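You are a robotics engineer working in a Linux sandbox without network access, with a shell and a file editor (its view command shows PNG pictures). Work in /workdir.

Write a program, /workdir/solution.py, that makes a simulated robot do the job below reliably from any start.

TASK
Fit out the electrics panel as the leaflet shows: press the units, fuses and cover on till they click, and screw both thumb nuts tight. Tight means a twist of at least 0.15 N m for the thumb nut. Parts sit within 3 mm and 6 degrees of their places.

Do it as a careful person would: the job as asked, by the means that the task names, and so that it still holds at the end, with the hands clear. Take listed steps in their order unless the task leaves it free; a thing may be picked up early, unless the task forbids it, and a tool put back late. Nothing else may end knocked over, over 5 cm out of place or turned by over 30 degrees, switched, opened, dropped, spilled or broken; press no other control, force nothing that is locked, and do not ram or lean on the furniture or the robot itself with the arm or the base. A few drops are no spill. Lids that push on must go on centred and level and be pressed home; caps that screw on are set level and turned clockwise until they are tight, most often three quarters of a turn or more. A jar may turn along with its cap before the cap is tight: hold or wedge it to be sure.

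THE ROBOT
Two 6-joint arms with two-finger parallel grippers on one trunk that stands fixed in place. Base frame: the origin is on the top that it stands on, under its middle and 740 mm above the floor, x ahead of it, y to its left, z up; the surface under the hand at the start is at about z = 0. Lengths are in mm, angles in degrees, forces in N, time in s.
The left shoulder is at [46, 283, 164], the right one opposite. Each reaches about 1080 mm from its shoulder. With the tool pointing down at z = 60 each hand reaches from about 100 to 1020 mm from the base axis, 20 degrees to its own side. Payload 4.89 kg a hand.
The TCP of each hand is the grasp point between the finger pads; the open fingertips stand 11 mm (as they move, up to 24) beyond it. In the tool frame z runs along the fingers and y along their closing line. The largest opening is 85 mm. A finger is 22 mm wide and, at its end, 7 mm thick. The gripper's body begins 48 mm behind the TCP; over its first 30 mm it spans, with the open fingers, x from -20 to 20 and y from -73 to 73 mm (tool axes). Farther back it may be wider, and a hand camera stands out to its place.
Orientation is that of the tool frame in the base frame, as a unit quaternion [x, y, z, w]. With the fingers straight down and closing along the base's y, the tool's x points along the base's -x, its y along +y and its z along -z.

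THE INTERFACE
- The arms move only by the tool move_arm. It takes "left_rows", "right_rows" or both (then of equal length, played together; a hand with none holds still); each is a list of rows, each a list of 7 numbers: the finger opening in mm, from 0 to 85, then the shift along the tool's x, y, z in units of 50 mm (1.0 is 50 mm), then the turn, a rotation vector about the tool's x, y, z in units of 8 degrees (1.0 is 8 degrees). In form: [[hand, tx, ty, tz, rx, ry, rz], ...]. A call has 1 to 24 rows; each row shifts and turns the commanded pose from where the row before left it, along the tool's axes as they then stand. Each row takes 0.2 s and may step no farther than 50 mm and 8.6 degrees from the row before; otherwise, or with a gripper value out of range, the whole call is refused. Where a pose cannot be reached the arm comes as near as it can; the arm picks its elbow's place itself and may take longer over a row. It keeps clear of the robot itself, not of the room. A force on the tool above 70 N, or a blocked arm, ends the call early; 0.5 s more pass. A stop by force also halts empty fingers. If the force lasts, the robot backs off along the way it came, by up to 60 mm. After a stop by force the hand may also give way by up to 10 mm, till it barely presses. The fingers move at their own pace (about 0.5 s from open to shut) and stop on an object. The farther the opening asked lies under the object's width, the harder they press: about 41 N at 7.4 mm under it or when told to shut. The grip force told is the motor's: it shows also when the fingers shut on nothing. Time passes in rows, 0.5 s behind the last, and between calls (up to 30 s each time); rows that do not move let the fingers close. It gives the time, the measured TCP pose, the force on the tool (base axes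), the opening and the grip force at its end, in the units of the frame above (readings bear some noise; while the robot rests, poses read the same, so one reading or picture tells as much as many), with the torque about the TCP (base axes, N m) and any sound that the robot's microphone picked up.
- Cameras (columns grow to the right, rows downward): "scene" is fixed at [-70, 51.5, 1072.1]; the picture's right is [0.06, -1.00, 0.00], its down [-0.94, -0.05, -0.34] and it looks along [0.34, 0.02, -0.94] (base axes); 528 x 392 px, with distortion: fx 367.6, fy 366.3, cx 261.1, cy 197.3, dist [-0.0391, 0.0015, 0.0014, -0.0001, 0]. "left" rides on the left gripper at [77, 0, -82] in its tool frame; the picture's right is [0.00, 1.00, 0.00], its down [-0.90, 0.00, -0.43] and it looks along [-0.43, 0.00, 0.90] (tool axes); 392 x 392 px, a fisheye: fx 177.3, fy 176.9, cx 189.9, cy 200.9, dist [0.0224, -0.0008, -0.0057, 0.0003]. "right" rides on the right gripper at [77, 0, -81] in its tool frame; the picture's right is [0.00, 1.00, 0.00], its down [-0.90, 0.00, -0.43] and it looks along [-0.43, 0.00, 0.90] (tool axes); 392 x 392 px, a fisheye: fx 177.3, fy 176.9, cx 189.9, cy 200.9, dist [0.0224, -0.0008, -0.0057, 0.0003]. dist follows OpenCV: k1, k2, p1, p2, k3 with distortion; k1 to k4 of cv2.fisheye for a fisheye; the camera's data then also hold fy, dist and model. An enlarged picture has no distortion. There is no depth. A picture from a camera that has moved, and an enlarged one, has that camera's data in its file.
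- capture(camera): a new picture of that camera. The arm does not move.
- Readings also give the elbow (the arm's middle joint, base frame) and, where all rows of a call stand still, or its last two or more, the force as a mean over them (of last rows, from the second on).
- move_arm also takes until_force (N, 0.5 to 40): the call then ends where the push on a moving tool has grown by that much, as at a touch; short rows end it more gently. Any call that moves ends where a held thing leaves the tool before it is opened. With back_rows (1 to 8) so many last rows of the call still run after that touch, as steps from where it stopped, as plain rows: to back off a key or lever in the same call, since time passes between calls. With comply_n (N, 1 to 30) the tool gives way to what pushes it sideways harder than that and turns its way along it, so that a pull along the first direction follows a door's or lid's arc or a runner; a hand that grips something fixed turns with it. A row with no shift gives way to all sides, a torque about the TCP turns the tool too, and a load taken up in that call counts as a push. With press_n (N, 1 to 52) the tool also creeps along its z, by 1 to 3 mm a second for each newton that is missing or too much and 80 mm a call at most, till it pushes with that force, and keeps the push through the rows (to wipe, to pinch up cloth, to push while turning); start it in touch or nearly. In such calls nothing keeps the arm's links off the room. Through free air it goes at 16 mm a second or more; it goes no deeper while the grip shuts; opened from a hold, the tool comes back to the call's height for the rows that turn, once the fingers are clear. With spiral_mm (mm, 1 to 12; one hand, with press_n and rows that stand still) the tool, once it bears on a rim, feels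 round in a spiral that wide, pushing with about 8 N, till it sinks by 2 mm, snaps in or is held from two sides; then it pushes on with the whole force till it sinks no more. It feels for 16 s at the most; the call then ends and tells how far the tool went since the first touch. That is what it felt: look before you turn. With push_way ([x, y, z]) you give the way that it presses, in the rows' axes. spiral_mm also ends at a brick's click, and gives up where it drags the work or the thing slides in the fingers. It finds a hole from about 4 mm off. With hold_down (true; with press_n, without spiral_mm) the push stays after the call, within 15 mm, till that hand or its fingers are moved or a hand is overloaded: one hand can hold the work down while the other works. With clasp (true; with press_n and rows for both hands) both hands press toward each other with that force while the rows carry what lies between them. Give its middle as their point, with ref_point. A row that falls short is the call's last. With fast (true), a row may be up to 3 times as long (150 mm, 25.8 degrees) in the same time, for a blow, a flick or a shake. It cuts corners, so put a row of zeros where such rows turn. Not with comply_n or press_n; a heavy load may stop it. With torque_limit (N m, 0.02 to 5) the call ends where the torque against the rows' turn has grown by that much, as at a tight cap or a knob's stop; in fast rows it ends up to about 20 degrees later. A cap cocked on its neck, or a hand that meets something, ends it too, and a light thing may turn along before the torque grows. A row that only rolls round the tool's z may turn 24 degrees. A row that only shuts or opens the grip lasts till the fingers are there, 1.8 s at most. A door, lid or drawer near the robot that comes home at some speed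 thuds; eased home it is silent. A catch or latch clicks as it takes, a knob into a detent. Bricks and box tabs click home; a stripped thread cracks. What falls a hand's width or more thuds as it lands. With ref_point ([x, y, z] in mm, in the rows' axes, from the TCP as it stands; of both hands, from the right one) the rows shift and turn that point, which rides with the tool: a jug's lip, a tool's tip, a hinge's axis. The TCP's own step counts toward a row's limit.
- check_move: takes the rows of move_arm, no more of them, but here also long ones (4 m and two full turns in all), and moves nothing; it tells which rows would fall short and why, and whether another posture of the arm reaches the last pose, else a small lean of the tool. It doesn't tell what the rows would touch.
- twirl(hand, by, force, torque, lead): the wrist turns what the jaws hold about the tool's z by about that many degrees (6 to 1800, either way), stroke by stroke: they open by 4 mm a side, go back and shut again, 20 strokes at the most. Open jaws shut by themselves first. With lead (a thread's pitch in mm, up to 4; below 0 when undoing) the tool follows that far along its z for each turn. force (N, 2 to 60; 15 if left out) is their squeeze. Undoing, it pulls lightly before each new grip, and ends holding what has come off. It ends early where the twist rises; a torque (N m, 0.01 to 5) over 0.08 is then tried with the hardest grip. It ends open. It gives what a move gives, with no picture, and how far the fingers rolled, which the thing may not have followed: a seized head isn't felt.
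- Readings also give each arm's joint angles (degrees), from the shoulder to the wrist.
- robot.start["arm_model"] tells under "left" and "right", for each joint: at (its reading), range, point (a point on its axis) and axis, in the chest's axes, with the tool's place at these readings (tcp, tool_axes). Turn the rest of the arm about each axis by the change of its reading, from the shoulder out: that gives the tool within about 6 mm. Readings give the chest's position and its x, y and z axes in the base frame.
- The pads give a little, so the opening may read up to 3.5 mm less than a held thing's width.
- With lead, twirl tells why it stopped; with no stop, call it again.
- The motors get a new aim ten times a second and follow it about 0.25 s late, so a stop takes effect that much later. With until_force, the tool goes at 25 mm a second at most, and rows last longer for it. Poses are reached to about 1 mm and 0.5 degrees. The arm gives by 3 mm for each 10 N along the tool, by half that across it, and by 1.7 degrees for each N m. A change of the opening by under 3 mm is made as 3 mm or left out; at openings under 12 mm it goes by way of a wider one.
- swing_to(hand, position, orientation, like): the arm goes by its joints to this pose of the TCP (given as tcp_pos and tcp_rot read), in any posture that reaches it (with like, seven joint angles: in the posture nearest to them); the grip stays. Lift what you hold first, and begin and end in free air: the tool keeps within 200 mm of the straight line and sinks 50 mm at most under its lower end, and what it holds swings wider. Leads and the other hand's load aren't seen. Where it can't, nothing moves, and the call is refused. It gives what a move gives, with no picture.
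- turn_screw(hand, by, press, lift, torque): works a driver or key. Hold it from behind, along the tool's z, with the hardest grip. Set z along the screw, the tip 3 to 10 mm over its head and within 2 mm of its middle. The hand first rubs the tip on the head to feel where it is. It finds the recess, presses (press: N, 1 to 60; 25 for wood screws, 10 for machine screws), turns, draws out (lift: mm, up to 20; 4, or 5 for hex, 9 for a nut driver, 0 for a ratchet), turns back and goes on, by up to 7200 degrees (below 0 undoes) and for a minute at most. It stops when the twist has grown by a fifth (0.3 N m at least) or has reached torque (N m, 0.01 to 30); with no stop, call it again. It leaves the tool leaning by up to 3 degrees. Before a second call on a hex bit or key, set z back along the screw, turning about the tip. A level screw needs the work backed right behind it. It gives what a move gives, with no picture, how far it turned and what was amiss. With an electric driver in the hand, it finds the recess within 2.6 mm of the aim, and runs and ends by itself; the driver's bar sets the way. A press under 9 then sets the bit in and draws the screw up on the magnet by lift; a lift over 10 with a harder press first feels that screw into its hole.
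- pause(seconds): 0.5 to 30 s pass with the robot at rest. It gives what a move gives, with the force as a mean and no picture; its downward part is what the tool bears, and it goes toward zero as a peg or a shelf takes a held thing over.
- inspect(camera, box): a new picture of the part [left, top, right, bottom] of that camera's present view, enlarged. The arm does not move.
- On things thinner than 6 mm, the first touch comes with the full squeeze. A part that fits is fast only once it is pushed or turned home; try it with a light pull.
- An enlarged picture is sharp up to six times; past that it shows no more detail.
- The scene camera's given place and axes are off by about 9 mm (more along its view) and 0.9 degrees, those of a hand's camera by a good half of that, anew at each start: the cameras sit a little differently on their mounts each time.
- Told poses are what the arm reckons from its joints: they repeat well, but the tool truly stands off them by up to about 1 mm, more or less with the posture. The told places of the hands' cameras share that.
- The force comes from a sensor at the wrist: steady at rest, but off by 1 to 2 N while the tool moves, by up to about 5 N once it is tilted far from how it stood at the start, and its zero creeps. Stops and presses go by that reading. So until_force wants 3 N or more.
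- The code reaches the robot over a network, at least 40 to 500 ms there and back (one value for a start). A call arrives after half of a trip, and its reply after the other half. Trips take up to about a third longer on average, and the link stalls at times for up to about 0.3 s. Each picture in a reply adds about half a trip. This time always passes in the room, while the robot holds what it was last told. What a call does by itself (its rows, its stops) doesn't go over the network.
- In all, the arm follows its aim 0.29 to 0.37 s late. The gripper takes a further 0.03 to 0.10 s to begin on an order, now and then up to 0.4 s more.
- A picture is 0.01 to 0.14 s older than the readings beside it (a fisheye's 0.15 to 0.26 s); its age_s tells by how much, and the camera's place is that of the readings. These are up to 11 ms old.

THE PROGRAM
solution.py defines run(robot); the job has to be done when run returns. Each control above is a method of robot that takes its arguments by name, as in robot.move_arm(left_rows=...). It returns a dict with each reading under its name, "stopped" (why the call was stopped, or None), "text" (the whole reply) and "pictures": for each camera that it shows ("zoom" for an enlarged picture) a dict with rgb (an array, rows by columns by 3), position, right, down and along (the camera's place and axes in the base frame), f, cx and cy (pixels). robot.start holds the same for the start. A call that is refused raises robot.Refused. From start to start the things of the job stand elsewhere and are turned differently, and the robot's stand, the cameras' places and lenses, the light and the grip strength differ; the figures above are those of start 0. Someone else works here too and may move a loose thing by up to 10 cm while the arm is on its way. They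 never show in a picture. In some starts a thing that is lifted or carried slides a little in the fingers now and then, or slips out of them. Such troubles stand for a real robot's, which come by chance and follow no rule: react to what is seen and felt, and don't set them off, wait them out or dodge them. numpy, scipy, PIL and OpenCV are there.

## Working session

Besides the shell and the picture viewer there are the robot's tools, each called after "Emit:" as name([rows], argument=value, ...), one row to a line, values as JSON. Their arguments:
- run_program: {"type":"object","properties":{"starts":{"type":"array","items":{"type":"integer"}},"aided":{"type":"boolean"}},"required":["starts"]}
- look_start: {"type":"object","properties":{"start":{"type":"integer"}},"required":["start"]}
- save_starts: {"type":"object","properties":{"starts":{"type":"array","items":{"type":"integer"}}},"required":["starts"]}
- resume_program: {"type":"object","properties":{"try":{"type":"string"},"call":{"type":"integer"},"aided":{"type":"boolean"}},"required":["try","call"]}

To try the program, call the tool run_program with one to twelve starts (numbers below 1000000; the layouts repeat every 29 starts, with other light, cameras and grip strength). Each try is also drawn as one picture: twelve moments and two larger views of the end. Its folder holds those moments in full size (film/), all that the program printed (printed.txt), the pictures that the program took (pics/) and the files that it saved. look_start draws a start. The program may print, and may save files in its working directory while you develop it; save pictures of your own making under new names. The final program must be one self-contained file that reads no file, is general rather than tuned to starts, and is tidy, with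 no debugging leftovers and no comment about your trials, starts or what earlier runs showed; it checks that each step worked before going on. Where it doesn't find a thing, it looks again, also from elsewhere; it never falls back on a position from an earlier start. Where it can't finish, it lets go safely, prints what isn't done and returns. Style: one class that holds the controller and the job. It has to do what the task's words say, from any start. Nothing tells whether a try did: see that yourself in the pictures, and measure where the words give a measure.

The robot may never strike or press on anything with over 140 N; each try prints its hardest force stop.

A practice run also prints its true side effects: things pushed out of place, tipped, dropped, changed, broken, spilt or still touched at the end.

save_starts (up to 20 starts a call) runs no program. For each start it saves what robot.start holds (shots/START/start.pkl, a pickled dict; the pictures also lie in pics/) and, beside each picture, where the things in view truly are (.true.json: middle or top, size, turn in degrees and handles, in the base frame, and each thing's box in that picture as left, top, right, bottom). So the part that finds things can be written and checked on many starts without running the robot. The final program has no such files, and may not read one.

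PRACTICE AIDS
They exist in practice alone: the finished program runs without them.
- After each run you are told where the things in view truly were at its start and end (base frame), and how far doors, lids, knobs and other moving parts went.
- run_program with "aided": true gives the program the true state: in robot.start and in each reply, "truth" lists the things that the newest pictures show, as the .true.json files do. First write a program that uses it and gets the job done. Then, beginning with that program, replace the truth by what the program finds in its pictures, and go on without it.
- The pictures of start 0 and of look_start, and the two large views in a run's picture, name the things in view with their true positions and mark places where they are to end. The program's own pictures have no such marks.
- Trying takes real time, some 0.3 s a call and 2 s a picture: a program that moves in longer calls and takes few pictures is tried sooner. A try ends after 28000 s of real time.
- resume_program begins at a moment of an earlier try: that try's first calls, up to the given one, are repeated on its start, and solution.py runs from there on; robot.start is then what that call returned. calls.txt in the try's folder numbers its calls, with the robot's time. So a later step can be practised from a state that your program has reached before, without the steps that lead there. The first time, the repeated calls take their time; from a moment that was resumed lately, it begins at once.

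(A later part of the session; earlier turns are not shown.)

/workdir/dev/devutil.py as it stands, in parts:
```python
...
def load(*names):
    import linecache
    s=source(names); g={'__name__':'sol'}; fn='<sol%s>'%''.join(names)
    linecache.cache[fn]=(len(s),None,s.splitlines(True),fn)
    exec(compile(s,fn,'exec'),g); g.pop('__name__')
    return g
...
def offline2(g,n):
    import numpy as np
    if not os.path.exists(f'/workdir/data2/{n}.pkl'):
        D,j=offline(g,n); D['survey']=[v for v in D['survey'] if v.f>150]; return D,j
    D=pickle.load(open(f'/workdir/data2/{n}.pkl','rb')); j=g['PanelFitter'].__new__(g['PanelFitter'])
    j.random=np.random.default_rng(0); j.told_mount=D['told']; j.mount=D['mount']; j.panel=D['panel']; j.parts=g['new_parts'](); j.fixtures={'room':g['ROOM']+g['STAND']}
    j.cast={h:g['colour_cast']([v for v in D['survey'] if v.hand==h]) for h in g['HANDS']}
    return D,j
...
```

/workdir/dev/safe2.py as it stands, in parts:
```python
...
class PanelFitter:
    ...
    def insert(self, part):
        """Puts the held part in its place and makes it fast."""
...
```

```bash
cd /workdir/dev; cat src/d_things.py; cat src/b_edge.py
```

```text
# ----------------------------------------------------------------------------
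# The things of the job. The panel's frame lies on the table under its middle,
# x toward the leaflet. A part's frame has z up and x across as it is fitted.
# ----------------------------------------------------------------------------

BOARD_TOP, PANEL_TOP, SOCKET_TOP, BLOCK_TOP, TRAY_TOP, STUD_TOP = 12.0, 32.0, 44.0, 46.0, 54.0, 140.0
SOCKETS = {"ignition unit": ((58, -85), (14.2, 30.2)), "regulator": ((4, -85), (16.2, 20.2)),
           "flasher": ((-52, -105), (11.2, 16.2)), "relay": ((-52, -40), (20.2, 20.2))}
SLOTS = {"red": (-48, 108), "blue": (-48, 84), "yellow": (-48, 60), "green": (-48, 36)}
BLOCK, TRAY = (-48, 72), (50, 55)
HOLDERS = {"ignition unit": (75, -225), "regulator": (75, -320), "flasher": (-20, -320), "relay": (-20, -225)}
BAR_REST, HOLDER_TOP = (-15, 262), 22.0
STUDS = [(50, 126), (50, -16)]
PLUG_LENGTH, BLADE_LENGTH = 9.0, 7.0
HOMES = {**{name: (*at, HOLDER_TOP - PLUG_LENGTH) for name, at in HOLDERS.items()},
         "clamp bar": (*BAR_REST, HOLDER_TOP)}  # where the board offers a part a rest
RUN_DOWN = 1560.0  # takes a nut from the thread's start to just over the bar; one that bears alone would tip the bar up
TIGHT = 0.25  # N m

PANEL = shape(
    [box("light", np.add(hole, 10.2), (PANEL_TOP, SOCKET_TOP), at) for at, hole in SOCKETS.values()]
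    + [box("light", (28, 98.2), (37.5, BLOCK_TOP), BLOCK), box("light", (38, 108), (PANEL_TOP, 37.5), BLOCK),
       box("dark", (54.2, 121.2), (PANEL_TOP, TRAY_TOP), TRAY)]
    + [drum("light", 6.2, (PANEL_TOP + 12, STUD_TOP), at, sides=16) for at in STUDS],
    [mark(hole, SOCKET_TOP, at, colour="dark") for at, hole in SOCKETS.values()]
    + [mark((47.8, 114.8), TRAY_TOP, TRAY, colour="dark")]
    + [mark((14.8, 2.2), BLOCK_TOP, at, colour="dark") for at in SLOTS.values()]
    + [mark((11.5, 17.5), PANEL_TOP, (-76, at[1]), colour=colour) for colour, at in SLOTS.items()]
    + [mark((9.6, 9.6), 33.7, (x, y), 12, colour="light") for x in (80, -80) for y in (130, -130)], patch=4)
BOARD = ([box("red", (190, 290), (BOARD_TOP, PANEL_TOP - 1)), box("dark", (182, 282), (BOARD_TOP, PANEL_TOP)),
          box("wood", (310, 740), (0, BOARD_TOP), (-20, 0)),
          box("wood", (32, 160), (BOARD_TOP, 20), (-140, 262))]
         + [box(colour, (13, 19), (BOARD_TOP, PANEL_TOP + 0.1), (-76, at[1])) for colour, at in SLOTS.items()]
         + [box("wood", (40, 8), (BOARD_TOP, HOLDER_TOP), np.add(BAR_REST, (0, y))) for y in (40, -40)]
         + [box("wood", np.add(SOCKETS[name][1], 14), (BOARD_TOP, HOLDER_TOP), at) for name, at in HOLDERS.items()])
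TRAY_WALLS = [box("dark", size, (PANEL_TOP, TRAY_TOP), np.add(TRAY, np.multiply(at, side))) for side in (1, -1)
              for size, at in (((3.2, 121.2), (25.5, 0)), ((54.2, 3.2), (0, 59)))]
STRUCTURE = [s for s in PANEL.solids if s.colour == "light"] + TRAY_WALLS + BOARD
PLATE = shape([box("dark", (178, 278), (PANEL_TOP - 1, PANEL_TOP))], patch=14)
LEAFLET = [solid("light", [(0, 384, 420), (263, 2, 420)], (191, 0))]
LEAFLET_FOOT = shape(placed([box("light", (14, 420), (-3, 0), (7, 0))], pose(Z * 2, turn(Y * -54))), patch=12)
BASKET = shape([solid("orange", [(0, 280, 210), (85, 300, 230)], chamfer=11), box("blue", (190, 150), (0, 120))],
               patch=16)


def plug(name):
    size = np.subtract(SOCKETS[name][1], 0.2)
    return solid("dark", [(0, *(size - 2)), (2, *size), (PLUG_LENGTH + 0.5, *size)])


def fuse(colour):
    return shape([box(colour, (19, 4.7), (BLADE_LENGTH, 17.5)), box(colour, (18.8, 6), (17, 19.3))]
                 + [box("light", (5.4, 0.6), (0, BLADE_LENGTH + 0.5), (x, 0)) for x in (4.6, -4.6)],
                 [mark((1.6, 1.6), 19.3, (x, 0), colour="light") for x in (5.5, -5.5)], 1.2, 2.2, True)


SHAPES = {
    "ignition unit": shape(
        [box("blue", (24.2, 62.1), (9, 51), rounding=3.2), plug("ignition unit"), box("dark", (17, 55), (48, 50))],
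        [mark((17, 55), 51, colour="dark")], 2.5, 5, True),
    "regulator": shape(
        [box("light", (26, 46), (9, 33)), plug("regulator")]
        + [box("light", (26, 2.2), (32.5, 43), (0, 6.25 * (i - 3.5))) for i in range(8)], (), 2.5, 5.3, True),
    "flasher": shape(
        [solid("orange", [(14, 30, 30), (40, 30, 30), (43, 25.8, 25.8)], sides=20), drum("dark", 29.9, (9, 14)),
         plug("flasher")], (), 2.3, 5, True),
    "relay": shape([box("dark", (28, 28), (9, 37), rounding=2), plug("relay")], (), 2, 3.5, True),
    **{colour + " fuse": fuse(colour) for colour in SLOTS},
    "cover": shape(
        [box("dark", (35, 105), (0, 25.7))], [mark((28.6, 98.6), 0, facing=-1, colour="dark")], 3.5, 6, True),
    "battery": shape(
        [box("light", (46, 113), (0, 72.9)), box("blue", (46, 113), (72, 85), rounding=1),
         box("red", (10, 13), (84, 91), (-16.5, 47)), box("dark", (10, 13), (84, 91), (-16.5, -47))], (), 4, 9, True),
    "clamp bar": shape(
        [box("light", (18.2, 164), (0, 8))],
        [mark((6.5, 6.5), z, (0, y), 12, way, "dark") for y in (71, -71) for z, way in ((8, 1), (0, -1))], 4, 5, True),
    "thumb nut": shape(
        [drum("dark", 23, (4, 14), sides=16), drum("dark", 13.5, (0, 4.5), sides=16)],
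        [mark((6.6, 6.6), z, sides=12, facing=way, colour="dark") for z, way in ((14, 1), (0, -1))], 1.7, 3.5, True),
}
NUT_BOSS = shape(SHAPES["thumb nut"].solids[1:], step=1.2)


def new_part(name, spot, mouth, height, turns, *holds):
    """A part with the spot of the panel that its underside goes to, the heights at which it enters and sits,
    in how many turned positions it fits, and the pairs of faces that it can be held by."""
    model, middle = SHAPES[name], Z * SHAPES[name].size[2] / 2
    shares = np.linspace(-1, 1, int(model.size.max() / np.sort(model.size)[1] + 0.8) + 2)[1:-1]
    balls = shares[:, None] * np.eye(3)[model.size.argmax()] * model.size.max() * 0.65
    radius = np.linalg.norm(model.hull[:, None] - balls, axis=2).min(1).max()
    return Record(
        name=name, shape=model, radius=np.linalg.norm(model.hull, axis=1).max(), holds=holds,
        balls=np.c_[balls, np.full(len(balls), radius)], home=pose(HOMES[name] + middle) if name in HOMES else None,
        seat=pose((*spot, height) + middle), depth=mouth - height,
        turns=[pose(rotation=turn(Z * angle)) for angle in range(0, 360, 360 // turns)],
        clicks=name not in ("battery", "clamp bar", "thumb nut"),
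        pose=None, examined=False, last_at=None, misses=[],  # what is known of where it lies
        hand=None, hold=None, in_hand=None,  # how it is held
        entered=False, fitted=False, tight=False, worked_from=None, picks=0, passes=0, snags=0)  # how far it has come


def new_parts():
    """The parts in the leaflet's order."""
    def hold(bearing, width, breadth, low, high):
        return Record(axis=turn(Z * bearing) @ X, width=width, breadth=breadth, low=low, high=high, deepest=np.inf)

    def plug_in(name, turns, *holds):
        return new_part(name, SOCKETS[name][0], SOCKET_TOP, SOCKET_TOP - PLUG_LENGTH, turns, *holds)

    return [plug_in("ignition unit", 2, hold(0, 24, 56, 12, 49), hold(90, 62, 18, 12, 49)),
            plug_in("regulator", 2, hold(0, 26, 46, 9, 43), hold(90, 46, 26, 9, 43)),
            plug_in("flasher", 2, hold(0, 30, 0, 9, 40)),
            plug_in("relay", 4, hold(0, 28, 24, 11, 35), hold(90, 28, 24, 11, 35)),
            *[new_part(colour + " fuse", spot, BLOCK_TOP, BLOCK_TOP - BLADE_LENGTH, 2,
                       hold(90, 6, 19, 7, 19.3), hold(0, 19, 4.7, 7, 19.3)) for colour, spot in SLOTS.items()],
            new_part("cover", BLOCK, BLOCK_TOP, 37.5, 2, hold(0, 35, 105, 0, 25.5)),
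            new_part("battery", TRAY, TRAY_TOP, PANEL_TOP, 1, hold(0, 46, 113, 0, 85)),
            new_part("clamp bar", TRAY, STUD_TOP, PANEL_TOP + 85, 2, hold(0, 18, 164, 0, 8)),
            *[new_part("thumb nut", spot, STUD_TOP, PANEL_TOP + 93, 12, hold(0, 23, 0, 4, 14)) for spot in STUDS]]


def misses_at(part, point):
    """How often the part was looked for in vain at the point."""
    return sum(np.linalg.norm(point - miss) < min(part.radius + 5, 35) for miss in part.misses)


def distinct(part, poses):
    """Leaves out the poses that are much like an earlier one."""
    kept, turns = [], np.array(part.turns)
    for T in poses:
        if all(np.linalg.norm(turn_of(inverse(other) @ T @ turns), axis=1).min() > 14 for other in kept):
            kept.append(T)
    return kept


PANEL_SPOTS = [(0, -80, 40), (-10, 72, 40)]
STATIONS = [("left", (450, 100)), ("left", (450, 330)), ("left", (320, 260)), ("right", (450, -170)),
            ("right", (450, -400)), ("right", (320, -330)), ("right", (200, -100)), ("right", (210, 170))]


# ----------------------------------------------------------------------------
# Fitting shapes to the edges in pictures. A view is an enlarged picture with
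# its camera's pose, its lens and the solids that may hide something in it.
# ----------------------------------------------------------------------------


def project(view, points):
    v = (points - view.camera[:3, 3]) @ view.camera[:3, :3]
    return view.centre + view.f * v[..., :2] / np.maximum(v[..., 2:], 1.0)


def sample(image, uv):
    """The image at the pixel positions uv (rows x columns x 2)."""
    return cv2.remap(image, uv.astype(np.float32), None, cv2.INTER_LINEAR, borderMode=cv2.BORDER_REPLICATE)


def in_picture(view, uv, border=4):
    return np.all((uv > border) & (uv < np.array(view.rgb.shape[1::-1]) - 1 - border), -1)


def tone(view, blur):
    """The picture, blurred, on a scale that evens out edges in bright and in dark places."""
    if blur not in view.tones:
        view.tones[blur] = np.log(cv2.GaussianBlur(view.rgb.astype(np.float32), (0, 0), blur) + 25)
    return view.tones[blur]


def freshness(view, uv):
    """How far the edges at these pixels count: in a view that was compared with an earlier one, only new ones do."""
    return 1.0 if view.fresh is None else sample(view.fresh, uv)


def visible_edges(model, T, view):
    """The edge points of the model at T that the view shows, and how their pixels move with them."""
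    e, eye = model.edges, apply(inverse(T), view.camera[:3, 3])
    rays = unit(eye - e.points)
    trust, rim = edge_trust(e, rays)
    keep = np.flatnonzero(trust)
    rim, middle = rim[keep], unit(e.n1[keep] + e.n2[keep])
    across = unit(np.cross(e.ways[keep], rays[keep]))
    across *= np.where(np.sum(across * middle, 1) < 0, -1.0, 1.0)[:, None]
    points = e.points[keep] + e.rounding[keep, None] * np.where(rim[:, None], across, middle)
    world = apply(T, points)
    uv = project(view, world)
    seen = in_picture(view, uv) & ~hidden(points, eye, model.solids)
    seen[seen] = ~hidden(world[seen], view.camera[:3, 3], view.screens, 0.5)
    keep, rim, world, uv, across = keep[seen], rim[seen], world[seen], uv[seen], across[seen] @ T[:3, :3].T
    along = unit(project(view, world + 0.1 * e.ways[keep] @ T[:3, :3].T) - uv)
    normal = along[:, ::-1] * [1, -1]
    normal *= np.where(np.sum(normal * (project(view, world + 0.1 * across) - uv), 1) < 0, -1.0, 1.0)[:, None]
    depth = (world - view.camera[:3, 3]) @ view.camera[:3, 2]
    slope = np.c_[normal, -np.sum(normal * (uv - view.centre), 1) / view.f] @ view.camera[:3, :3].T
    return Record(index=keep, rim=rim, world=world, uv=uv, along=along, normal=normal, slope=slope,
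                  scale=view.f / depth, trust=trust[keep])


def match_edges(model, T, view, reach):
    """Adds to the visible edges how far (mm) the picture's nearest edge lies from each, and how clear it is."""
    m = visible_edges(model, T, view)
    m.offset = m.clear = np.zeros(len(m.uv))
    if not len(m.uv):
        return m
    half = 12
    pitch = max(0.6, reach * np.median(m.scale) / half)
    blur = 0.8 if pitch < 1.1 else 1.4 if pitch < 2.2 else 2.4
    steps = np.arange(-half - 2, half + 3) * pitch
    line = m.uv[:, None] + steps[:, None] * m.normal[:, None]
    lanes = [sample(tone(view, blur), line + side * 2 * blur * m.along[:, None]) for side in (-1, 0, 1)]
    profile = sum(lanes) / 3
    rise = np.linalg.norm(profile[:, 2:] - profile[:, :-2], axis=2) / (2 * pitch)
    drift = np.linalg.norm(lanes[2] - lanes[0], axis=2)[:, 1:-1] / (4 * blur)
    strength = np.maximum(rise - drift, 0) * blur
    clear = strength ** 2 / (strength ** 2 + 0.025 ** 2) * freshness(view, line[:, 1:-1])
    peak = (rise[:, 1:-1] >= rise[:, :-2]) & (rise[:, 1:-1] >= rise[:, 2:])
    near = np.exp(-2 * (steps[2:-2] / (reach * m.scale[:, None])) ** 2)
    merit = peak * near * clear[:, 1:-1] * strength[:, 1:-1] ** 0.3
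    best, rows = merit.argmax(1), np.arange(len(m.uv))
    a, b, c = (rise[rows, best + i] for i in range(3))
    fraction = np.clip(0.5 * (a - c) / np.minimum(a - 2 * b + c, -1e-9), -0.5, 0.5)
    m.offset = (steps[best + 2] + fraction * pitch) / m.scale
    m.clear = clear[rows, best + 1] * (merit[rows, best] > 0)
    return m


def edge_rows(m, centre):
    """How the matched offsets change with a step (shift, and turn about the centre) of the model."""
    return np.c_[m.slope, np.radians(np.cross(m.world - centre, m.slope))]


def edge_weights(m, residual, width):
    return m.trust * m.clear / (1 + (residual / width) ** 2) ** 2


def fit_edges(model, T, views, reaches, play=0.4, slack=(10,) * 6, axes=np.eye(3), guess=None):
    """Moves the model from T, or from a better guess, onto the edges in the views.

    Each view may be off by about the play (mm). The slack tells how far T may be off, in shifts along and turns about
    the axes. Returns the pose and the share of its outline that the views bear out.
    """
    start, T, shifts = T, T if guess is None else guess, np.zeros((len(views), 3))
    axes = np.kron(np.eye(2), axes)
    hold = np.diag(np.r_[np.zeros(6), np.full(shifts.size, 1 / play ** 2)])
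    hold[:6, :6] = axes @ np.diag(1 / np.square(slack)) @ axes.T
    for reach in reaches:
        matches = [match_edges(model, moved(T, shift), view, reach) for view, shift in zip(views, shifts)]
        m = Record(**{key: np.concatenate([vars(one)[key] for one in matches])
                      for key in ("offset", "clear", "trust", "rim")})
        rows = np.vstack([np.c_[edge_rows(one, T[:3, 3]), np.kron(which, one.slope)]
                          for one, which in zip(matches, np.eye(len(views)))])
        strain, step = np.r_[difference(T, start), shifts.ravel()], np.zeros(len(hold))
        for width in (reach / 1.5, reach / 2.5, reach / 3.5):
            weighted = rows.T * edge_weights(m, m.offset - rows @ step, width) * 3 / reach ** 2
            step = np.linalg.solve(weighted @ rows + hold, weighted @ m.offset - hold @ strain)
        T, shifts = nudged(T, step[:6]), shifts + step[6:].reshape(-1, 3)
    borne = m.clear / (1 + ((m.offset - rows @ step) / (0.4 * reach)) ** 2)
    return T, np.sum(borne * m.trust) / (np.sum(m.trust) + 3)
```

```bash
cd /workdir/dev; cat > t_pic.py <<'EOF'
from devutil import *
G=load(); globals().update(G)
rows=[]
for n in eval(sys.argv[1]):
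    D,j=offline2(G,n); V=D['survey']
    rows.append(np.hstack([cv2.resize(V[i].rgb,(300,300),interpolation=cv2.INTER_AREA) for i in (0,2,3,6,7,9)]))
cv2.imwrite('/tmp/a.png',np.vstack(rows)[:,:,::-1])
EOF
python t_pic.py "[101,294,238]"; python - <<'EOF'
import pickle,sys
sys.path.insert(0,'/workdir/dev')
D=pickle.load(open('/workdir/data2/101.pkl','rb')); print(D.keys(), len(D['survey']), D['survey'][0].rgb.shape, [round(v.f) for v in D['survey']])
for t in D['truth'][:30]: print({k:t[k] for k in t if k in('name','centre','size','yaw','turn','tilt')})
EOF
```

```text
dict_keys(['survey', 'truth', 'told', 'mount', 'panel']) 16 (392, 392, 3) [319, 317, 319, 317, 316, 317, 319, 315, 319, 315, 319, 315, 319, 315, 319, 314]
{'name': 'bike battery', 'centre': [441.0, 276.0, 58.0], 'size': [113.0, 46.0, 91.0], 'yaw': 84.0, 'tilt': 0}
{'name': 'battery clamp bar', 'centre': [348.0, 217.0, 26.0], 'size': [164.0, 18.0, 8.0], 'yaw': -90.0, 'tilt': 0}
{'name': 'thumb nut', 'centre': [217.0, 69.0, 19.0], 'size': [23.0, 23.0, 14.0], 'yaw': 28.0, 'tilt': 0}
{'name': 'thumb nut', 'centre': [204.0, 335.0, 10.0], 'size': [23.0, 23.0, 14.0], 'yaw': 19.0, 'tilt': 31}
{'name': 'red blade fuse', 'centre': [142.0, 293.0, 3.0], 'size': [6.0, 19.0, 19.0], 'yaw': -151.0, 'tilt': 87}
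{'name': 'blue blade fuse', 'centre': [158.0, 368.0, 3.0], 'size': [6.0, 19.0, 19.0], 'yaw': 75.0, 'tilt': 87}
{'name': 'yellow blade fuse', 'centre': [221.0, -131.0, 15.0], 'size': [6.0, 19.0, 19.0], 'yaw': 39.0, 'tilt': 87}
{'name': 'green blade fuse', 'centre': [131.0, 49.0, 3.0], 'size': [6.0, 19.0, 19.0], 'yaw': 118.0, 'tilt': 87}
{'name': 'fuse cover', 'centre': [128.0, -201.0, 13.0], 'size': [105.0, 35.0, 26.0], 'yaw': -54.0, 'tilt': 0}
{'name': 'ignition unit', 'centre': [481.0, -312.0, 24.0], 'size': [62.0, 24.0, 51.0], 'yaw': 166.0, 'tilt': 90}
{'name': 'finned regulator', 'centre': [357.0, -435.0, 18.0], 'size': [46.0, 26.0, 43.0], 'yaw': 170.0, 'tilt': 59}
{'name': 'starter relay', 'centre': [368.0, -302.0, 26.0], 'size': [28.0, 28.0, 37.0], 'yaw': 7.0, 'tilt': 90}
{'name': 'flasher can', 'centre': [374.0, -368.0, 27.0], 'size': [30.0, 30.0, 43.0], 'yaw': -103.0, 'tilt': 90}
{'name': 'electrics leaflet', 'centre': [633.0, 13.0, 133.0], 'size': [420.0, 193.0, 265.0], 'yaw': -90.0, 'tilt': 0}
{'name': 'electrics panel', 'centre': [363.0, -45.0, 76.0], 'size': [290.0, 190.0, 128.0], 'yaw': -90.0, 'tilt': 0}
{'name': 'electrics board', 'centre': [343.0, -45.0, 11.0], 'size': [740.0, 310.0, 22.0], 'yaw': -90.0, 'tilt': 0}
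{'name': 'blue work shirt', 'centre': [351.0, 493.0, 48.0]}
{'name': 'orange washing basket', 'centre': [328.0, 485.0, 43.0], 'size': [230.0, 300.0, 85.0], 'yaw': -90.0, 'tilt': 0}
```

View /tmp/a.png

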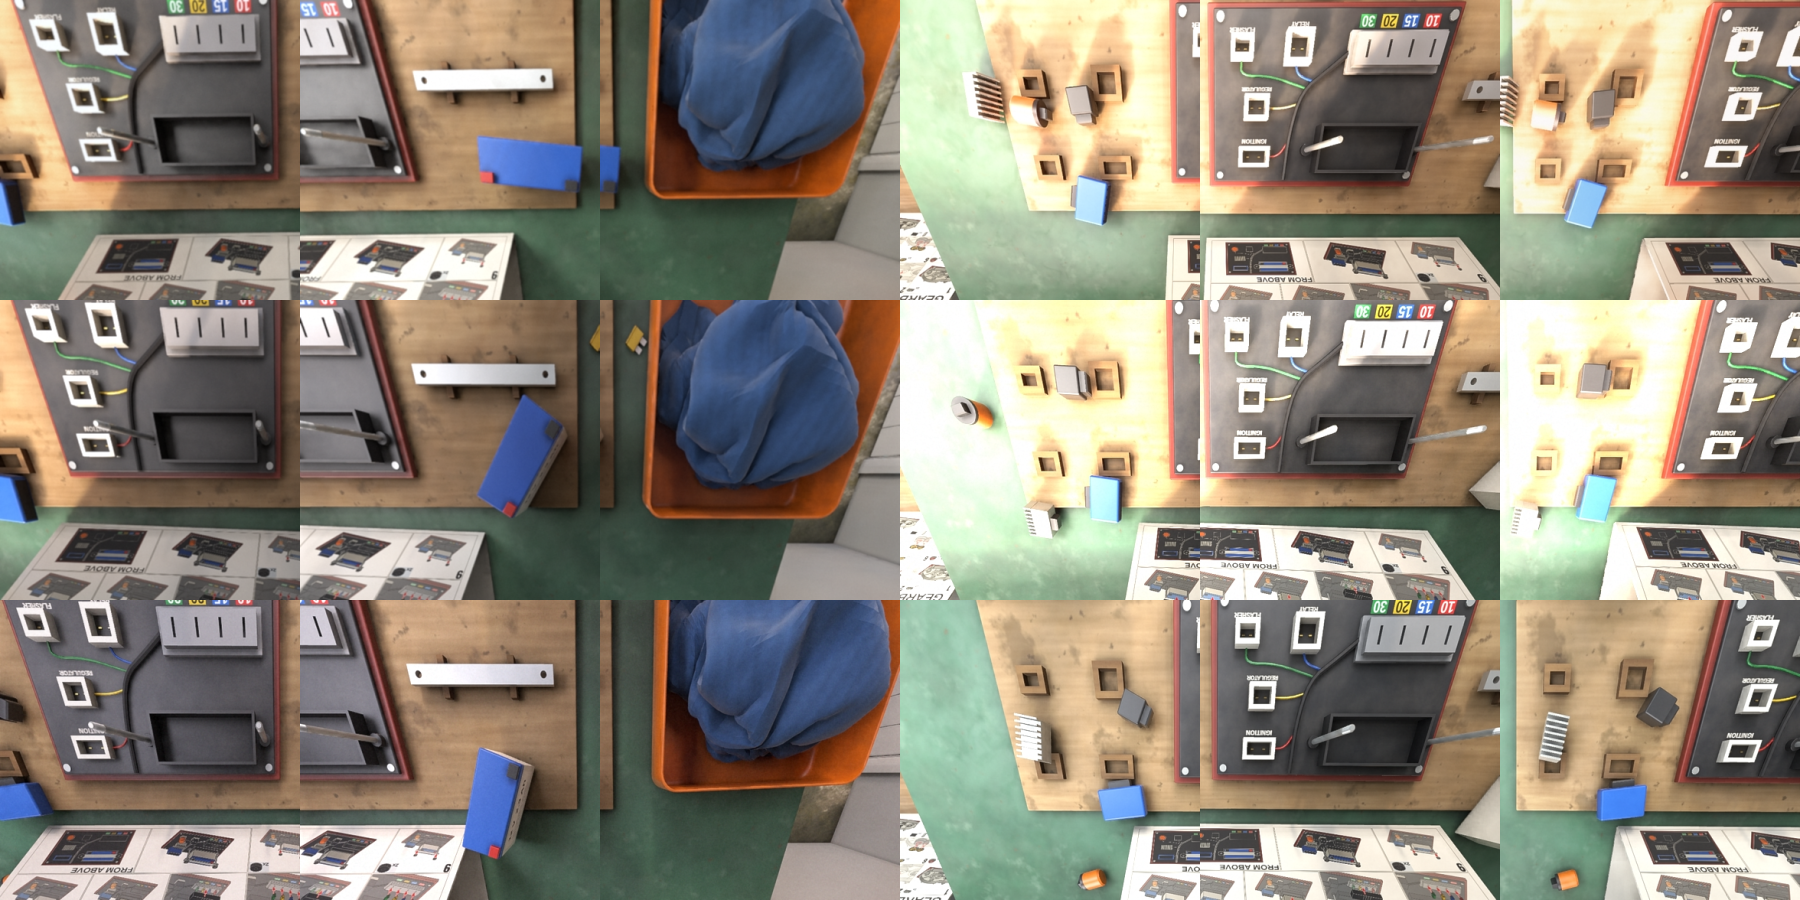

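```bash
cd /workdir/dev; python t_why.py "[(101,'regulator'),(101,'yellow fuse'),(101,'flasher'),(294,'regulator'),(294,'blue fuse'),(238,'regulator')]"
```

```text
101 regulator cast [ 7.3 -4.2] blobs 26 near rank 25 16 q 0.44 err 1 colour [-0.3] like 0.66 fine 0.09
101 yellow fuse cast [ 7.3 -4.2] blobs 77 near rank 20 26 q 0.44 err 1 colour [-0.] like 0.44 fine 0.36
101 flasher cast [ 7.3 -4.2] blobs 49 near rank 0 12 q 0.5 err 1 colour [0.1] like 0.45 fine 0.53
294 regulator cast [ 3.9 -3.4] blobs 28 near rank 18 15 q 0.31 err 7 colour [-0.1] like 0.36 fine 0.29
294 blue fuse cast [ 3.9 -3.4] blobs 13 near rank 0 8 q 0.46 err 1 colour [-0.] like 0.47 fine 0.31
238 regulator cast [-1.7  0.9] blobs 8 near rank 2 11 q 0.62 err 5 colour [0.] like 0.61 fine 0.46
```

View /tmp/a.png

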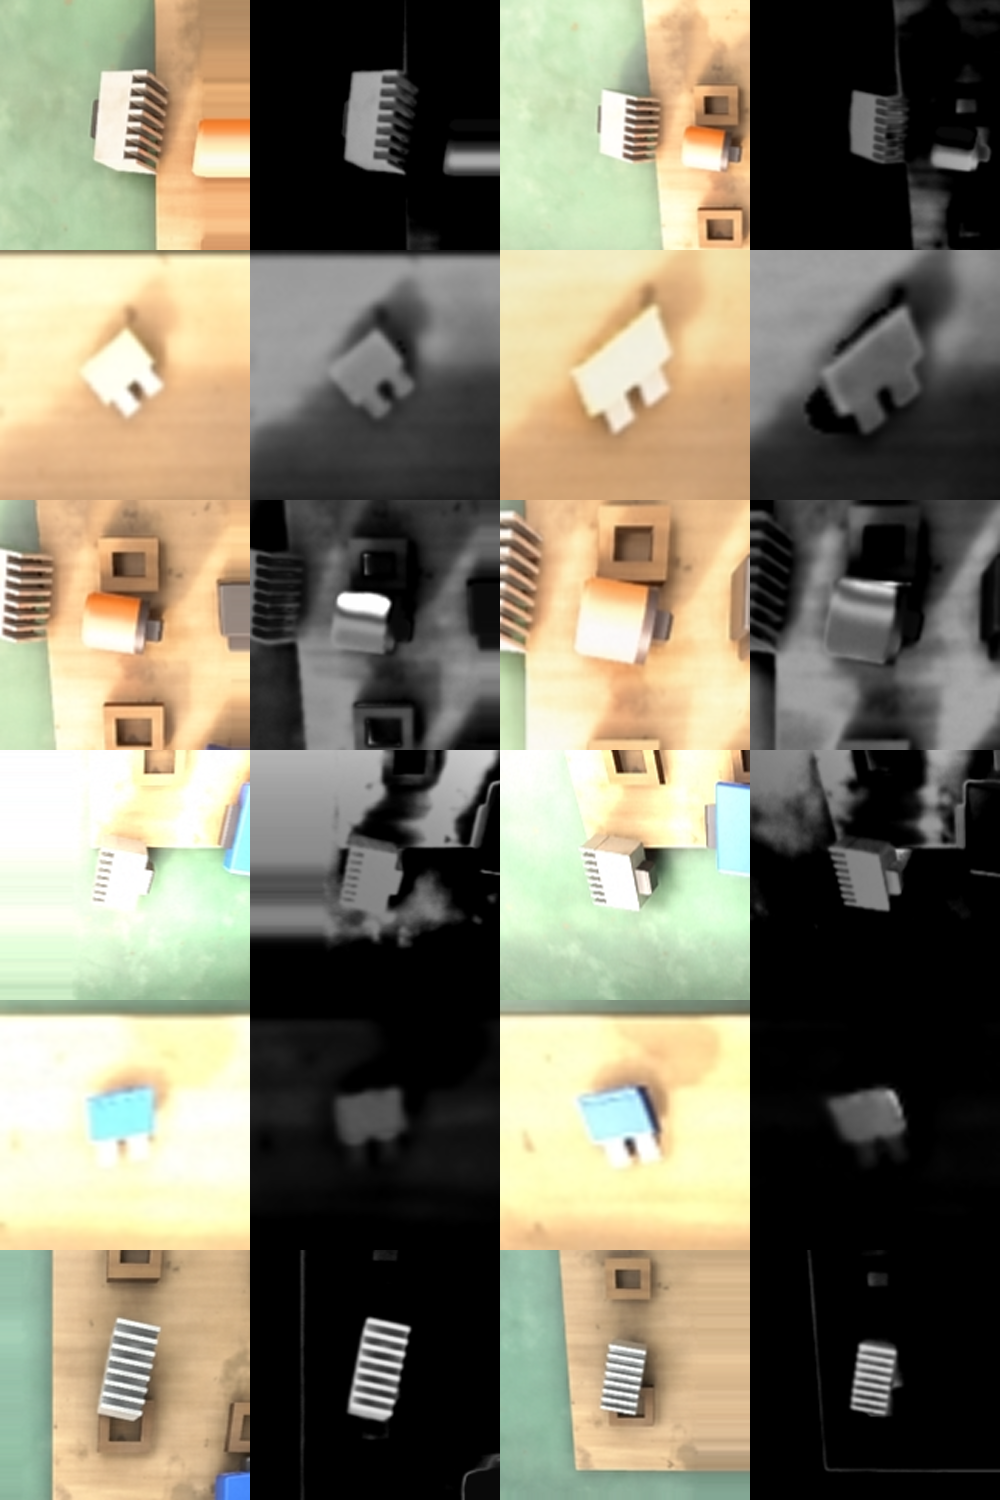

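```bash
cd /workdir/dev; grep -n "evidence\|coverage(\|self.search(\|likeness(" src/[f-z]*.py | grep -v "^src/n_look"; grep -n "def " src/o_hold.py src/p_fit.py src/q_job.py
```

```text
src/o_hold.py:24:                    found = self.search(one, views, one.pose[:3, 3], spread, fine=True)
src/o_hold.py:6:    def examine(self, part):
src/o_hold.py:35:    def tidied(self, part, T, views):
src/o_hold.py:48:    def neighbours(self, part, gap):
src/o_hold.py:50:        def apart(other):
src/o_hold.py:56:    def lose(self, part, point):
src/o_hold.py:62:    def hands_for(self, point):
src/o_hold.py:67:    def arm_worth(self, hand, poses, solids, other=None):
src/o_hold.py:76:    def finger_room(self, part, hold, tools):
src/o_hold.py:82:    def limit_bites(self, part):
src/o_hold.py:93:    def seatings(self, part, hand, hold, grasp, slack=0.0):
src/o_hold.py:104:    def best_seating(self, part):
src/o_hold.py:109:    def floors(self, solids, below=PANEL_TOP + 1):
src/o_hold.py:114:    def floors_under(self, part, solids):
src/o_hold.py:120:    def open_for(self, part, hold, grasps, floors, others):
src/o_hold.py:131:    def grasps_on(self, part, floors, others):
src/o_hold.py:158:    def plan_pick(self, part, hands):
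src/o_hold.py:185:    def ways_to_pick(self, part, hands):
src/o_hold.py:190:    def would_free(self, part, other, T):
src/o_hold.py:197:    def in_reach(self, hand, T):
src/o_hold.py:203:    def pick(self, part, seen_by, may_clear=True):
src/o_hold.py:234:    def take(self, part, plan, over, outside):
src/o_hold.py:257:    def spot_worth(self, part, point, solids):
src/o_hold.py:264:    def stances(self, part, solids):
src/o_hold.py:282:    def slides(self, part, start, around):
src/o_hold.py:304:    def plan_drag(self, part):
src/o_hold.py:329:    def drag(self, part, plan):
src/o_hold.py:348:    def plan_raising(self, battery):
src/o_hold.py:374:    def raise_up(self, battery, plan):
src/o_hold.py:392:    def close_on(self, hand, part, hold, T, opening, beyond):
src/o_hold.py:413:    def between_pads(self, hold, in_hand):
src/o_hold.py:420:    def is_held(self, part):
src/o_hold.py:423:    def measure_held(self, part):
src/o_hold.py:441:    def measure_plug(self, part):
src/o_hold.py:469:    def plan_handover(self, part, least):
src/o_hold.py:506:    def hand_over(self, part, hold, grasp, P):
src/p_fit.py:6:    def bring(self, part):
src/p_fit.py:19:    def measure_panel(self, part, seat):
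src/p_fit.py:29:    def align(self, part, goal):
src/p_fit.py:39:    def press(self, hand, force, spiral=None):
src/p_fit.py:45:    def insert(self, part):
src/p_fit.py:53:        def sunk():
src/p_fit.py:84:    def screw(self, hand, angle):
src/p_fit.py:97:    def tighten(self, nut, other):
src/p_fit.py:115:    def press_home(self, hand, part, seat):
src/p_fit.py:126:    def sits(self, hand, part, seat):
src/p_fit.py:136:    def is_home(self, part, hand):
src/p_fit.py:144:    def let_go(self, part):
src/p_fit.py:152:    def put_down(self, part):
src/q_job.py:6:    def advance(self, part):
src/q_job.py:27:    def fit(self, part):
src/q_job.py:45:    def attempt(self, step, *arguments):
src/q_job.py:56:    def finish(self):
src/q_job.py:63:    def do_job(self):
src/q_job.py:77:def run(robot):
```

```bash
cd /workdir/dev; sed -n 1,62p src/o_hold.py; cat src/q_job.py; sed -n 420,468p src/o_hold.py; sed -n 15,30p src/p_fit.py; sed -n 126,143p src/p_fit.py
```

```text
    # ------------------------------------------------------------------------
    # Taking parts
    # ------------------------------------------------------------------------

    def examine(self, part):
        """Looks at a part and its neighbours from close by and from several sides, to find just how they lie."""
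        point = part.pose[:3, 3]
        doubts = misses_at(part, point)
        group = [other for other in self.neighbours(part, 25) if not other.examined] + [part]
        for hand in self.hands_for(point)[::-1 if doubts == 2 else 1]:
            if self.on_panel(point, 0) and doubts != 1 and not part.entered:
                rounds = [[view] * len(group) for view in self.compare(part, self.first_views_of(part, hand, 4))]
            else:
                rounds = [[self.look(hand, one.pose[:3, 3], 1.15 * one.radius + 16) for one in group]
                          for _ in self.tour(hand, point, part.radius, part)]
            if len(rounds) > 1:
                break
        part.examined = False
        for one, views in zip(group, zip(*rounds)):
            T, quality = None, 0.0
            for spread in (6, 12, 8):
                if quality < 0.8:
                    found = self.search(one, views, one.pose[:3, 3], spread, fine=True)
                    T, quality = max((T, quality), found, key=lambda fit: fit[1])
            self.note_exam(one, views, T, quality)
            if quality > (0.45 if doubts and one is part else 0.6):
                one.pose, one.examined = self.tidied(one, T, views), True
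        if not part.examined:
            part.misses.append(point)
            self.lose(part, point)
            raise RuntimeError("it was not made out from close by")
        return hand

    def tidied(self, part, T, views):
        """Settles what outlines do not tell: a nut's boss may point up or down, the bar is alike on both sides,
        and an upright flasher hides its plug."""
        if part.name == "thumb nut" and abs(T[2, 2]) > 0.7:
            flipped, upright = sorted([T, T @ pose(4 * Z, turn(X * 180))], key=lambda way: way[2, 2])
            _, boss = fit_edges(NUT_BOSS, flipped, views, (1, 0.7, 0.6, 0.5), 0.3, (0.4,) * 6)
            return flipped if boss > 0.22 else upright
        if part.name == "clamp bar" and T[2, 2] < 0:
            return T @ pose(rotation=turn(Y * 180))
        if part.name == "flasher" and T[2, 2] > 0.9:
            return frame(T[:3, 3], T[:3, 2], part.pose[:3, 0])
        return T

    def neighbours(self, part, gap):
        """The other loose parts that may lie within the gap of this one, the nearest first."""
        def apart(other):
            return separation(part.shape.solids, part.pose[None], placed(other.shape.solids, other.pose))[0]

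        loose = [other for other in self.parts if other is not part and other.pose is not None and not other.fitted]
        return sorted([other for other in loose if apart(other) < gap], key=apart)

    def lose(self, part, point):
        """Forgets where the part is, but for the point that it was last at."""
        if part.hand:
            self.held[part.hand] = None
        part.pose, part.hand, part.last_at = None, None, np.array([*point[:2], 15.0])

    def hands_for(self, point):

    # ------------------------------------------------------------------------
    # The job
    # ------------------------------------------------------------------------

    def advance(self, part):
        """Takes the part one step on from wherever it is."""
        held = self.held["left"] or self.held["right"]
        if held and (held is not part or part.snags > 1):
            self.put_down(held)
        elif part.pose is None:
            self.find_again(part)
        elif not held:
            seen_by = self.examine(part)
            part.fitted = part.entered and self.is_home(part, seen_by)
            if not part.fitted:
                self.pick(part, seen_by)
        elif self.best_seating(part) is not None:
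            if part.name == "flasher":
                self.measure_plug(part)
            self.insert(part)
        elif part.passes < 3 and (plan := self.plan_handover(part, -1.3 - 0.4 * part.picks)):
            self.hand_over(part, *plan)
        else:
            self.put_down(part)

    def fit(self, part):
        """Goes on with a part till it is fitted or the tries are used up."""
        self.say("-----", part.name)
        for _ in range(30):
            try:
                self.advance(part)
            except (RuntimeError, ValueError, np.linalg.LinAlgError) as trouble:
                print(f"{part.name}: {trouble}")
                self.trouble()
                part.snags += 1
                for held in filter(None, list(self.held.values())):
                    if not self.is_held(held):
                        self.lose(held, self.tool(held.hand)[:3, 3])
            self.save()
            if part.fitted or part.snags > 13:
                break
        return part.fitted

    def attempt(self, step, *arguments):
        """Tries a step up to three times. Tells whether it worked."""
        for _ in range(3):
            try:
                step(*arguments)
                return True
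            except (RuntimeError, ValueError, np.linalg.LinAlgError) as trouble:
                print(f"{step.__name__}: {trouble}")
                self.trouble()
        return False

    def finish(self):
        """Fits all parts in their order, then tightens the nuts by turns."""
        if all(part.fitted or self.fit(part) for part in self.parts):
            for nut, other in 4 * list(itertools.permutations(self.parts[-2:])):
                if not nut.tight:
                    self.attempt(self.tighten, nut, other)

    def do_job(self):
        for part in self.parts:
            self.limit_bites(part)
        if self.attempt(self.explore):
            self.save()
            self.finish()
        for held in filter(None, list(self.held.values())):
            self.attempt(self.put_down, held)
        for hand in sorted(HANDS, key=lambda hand: self.joints(hand)[0]):
            self.attempt(self.park, hand)
        left = [part.name for part in self.parts if not part.fitted or part.name == "thumb nut" and not part.tight]
        print("Not done: " + ", ".join(left) if left else "The panel is fitted out.")


def run(robot):
    PanelFitter(robot).do_job()
    def is_held(self, part):
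        return self.opening(part.hand) > max(self.jaws[part.hand] + 1.5, part.hold.width - 10)

    def measure_held(self, part):
        """Finds from the hand's own camera how the part sits between the pads."""
        hand = part.hand
        if not self.is_held(part):
            raise RuntimeError("it has slipped out of the fingers")
        self.rest(hand)
        view = self.look(hand, (self.tool(hand) @ part.in_hand)[:3, 3], min(1.1 * part.radius + 8, 75))
        T, borne = self.refit(part.shape, view.tool @ part.in_hand, view, 1.2, (1, 0.5, 1, 0.5, 2, 0.5))
        if borne < 0.5:
            slips = itertools.product((-9, -4.5, 0, 4.5, 9), [0], (-4, 0, 4, 8, 12), [0], (-24, -12, 0, 12, 24), [0])
            fits = [fit_edges(part.shape, view.tool @ nudged(part.in_hand, np.array(slip)), [view],
                              (2.5, 1.7, 1.2, 1, 0.7, 0.6),
                              0.05, (3, 0.5, 3, 0.5, 8, 0.5), view.tool[:3, :3]) for slip in slips]
            T, borne = max([(T, borne), *((slid, share - 0.08) for slid, share in fits)], key=lambda fit: fit[1])
        self.note("held", part, view, T, borne)
        if borne > 0.35:
            part.in_hand = inverse(view.tool) @ T

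    def measure_plug(self, part):
        """The round flasher hides its plug from the hand that holds it, so it is shown to the other hand's camera."""
        hand, other, side = part.hand, OTHER[part.hand], SIDE[part.hand]
        point = np.array([290, 60 * side, 310])
        bottom = apply(part.in_hand, -Z * (part.shape.size[2] - PLUG_LENGTH) / 2)
        way, toward_eye = (turn(Z * -135 * side) @ turn(Y * -rise) @ X for rise in (20, 65))
        self.park(other)
        views = []
        for roll in (-50, 0, 50):
            self.go(hand, frame(point, way, turn(way * roll) @ Z) @ pose(-bottom), exact=1.9)
            if not views:
                self.go(other, self.camera_at(other, point + 150 * toward_eye, -30 * side), 85, exact=1.9)
            view = self.look(other, apply(self.tool(hand), bottom / 1.5), 36)
            view.camera, view.screens = inverse(self.tool(hand)) @ view.camera, gripper(self.opening(hand))
            views.append(view)
        self.park(other)
        can = placed(part.shape.solids[:2], np.eye(4))
        T, _ = fit_edges(shape(can), part.in_hand, views, (2.5, 2, 1.5, 1, 0.8), 0.3, (2, 2, 2, 1, 1, 1))
        for view in views:
            view.screens = view.screens + placed(can, T)
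        fits = [fit_edges(shape(part.shape.solids[2:], step=1), T @ pose(rotation=turn(Z * angle)), views,
                          (1.2, 1, 0.8, 0.6, 0.5),
                          0.2, (0.2, 0.2, 0.2, 0.1, 0.1, 8)) for angle in range(0, 180, 10)]
        T, borne = max(fits, key=lambda fit: fit[1])
        self.note_plug(part, views, T, fits)
        if borne > 0.35:
            part.in_hand = frame(part.in_hand[:3, 3], part.in_hand[:3, 2], T[:3, 0])

        self.slide(hand, moved(T, Z * over), step=15, exact=1.9)
        self.measure_held(part)
        return self.measure_panel(part, seat) @ seat

    def measure_panel(self, part, seat):
        """Finds the panel afresh from the picture of the place under the held part."""
        hand, panel = part.hand, self.panel[part.hand]
        view = self.look(hand, apply(panel, seat[:3, 3] + Z * (part.depth - part.shape.size[2] / 2)), 60)
        view.screens += placed(part.shape.solids, view.tool @ part.in_hand)
        view.screens += self.solids_of(other for other in self.parts if other.fitted)
        T, borne = fit_edges(PANEL, panel, [view], (2.5, 2, 1.5, 1, 0.8, 0.6), 0.05, (1, 1, 0.7, 0.2, 0.2, 0.3))
        self.note_panel(view, seat, T, borne)
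        return T if borne > 0.35 else panel

    def align(self, part, goal):
        """Shifts the hand till the underside of the held part is just where it is at the goal."""
    def sits(self, hand, part, seat):
        """Whether the picture from the hand above it shows the part at its seat."""
        self.rest(hand)
        view = self.look(hand, seat[:3, 3], min(1.1 * part.radius + 10, 90))
        view.screens += self.solids_of(other for other in self.parts if other.fitted and other is not part)
        T, borne = self.refit(part.shape, seat, view, 1.4, (1, 1, 2, 0.5, 0.5, 1))
        part.pose = seat
        self.note("sits", part, view, T, borne)
        return borne > 0.3 and np.linalg.norm(difference(T, seat)[:3] * [1, 1, 0.55]) < 2.6

    def is_home(self, part, hand):
        """Whether the part, as the hand has just examined it, sits in its place; a nut may be higher on its stud."""
        misses = np.array([difference(part.pose, self.panel[hand] @ part.seat @ turned) for turned in part.turns])
        if part.name == "thumb nut":
            return np.linalg.norm(misses[0, :2]) < 2.5 and abs(misses[0, 2]) < 9
        square = part.name == "flasher" or np.linalg.norm(misses[:, 3:], axis=1).min() < 5
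        return square and np.linalg.norm(misses[0, :3]) < 2.6
```

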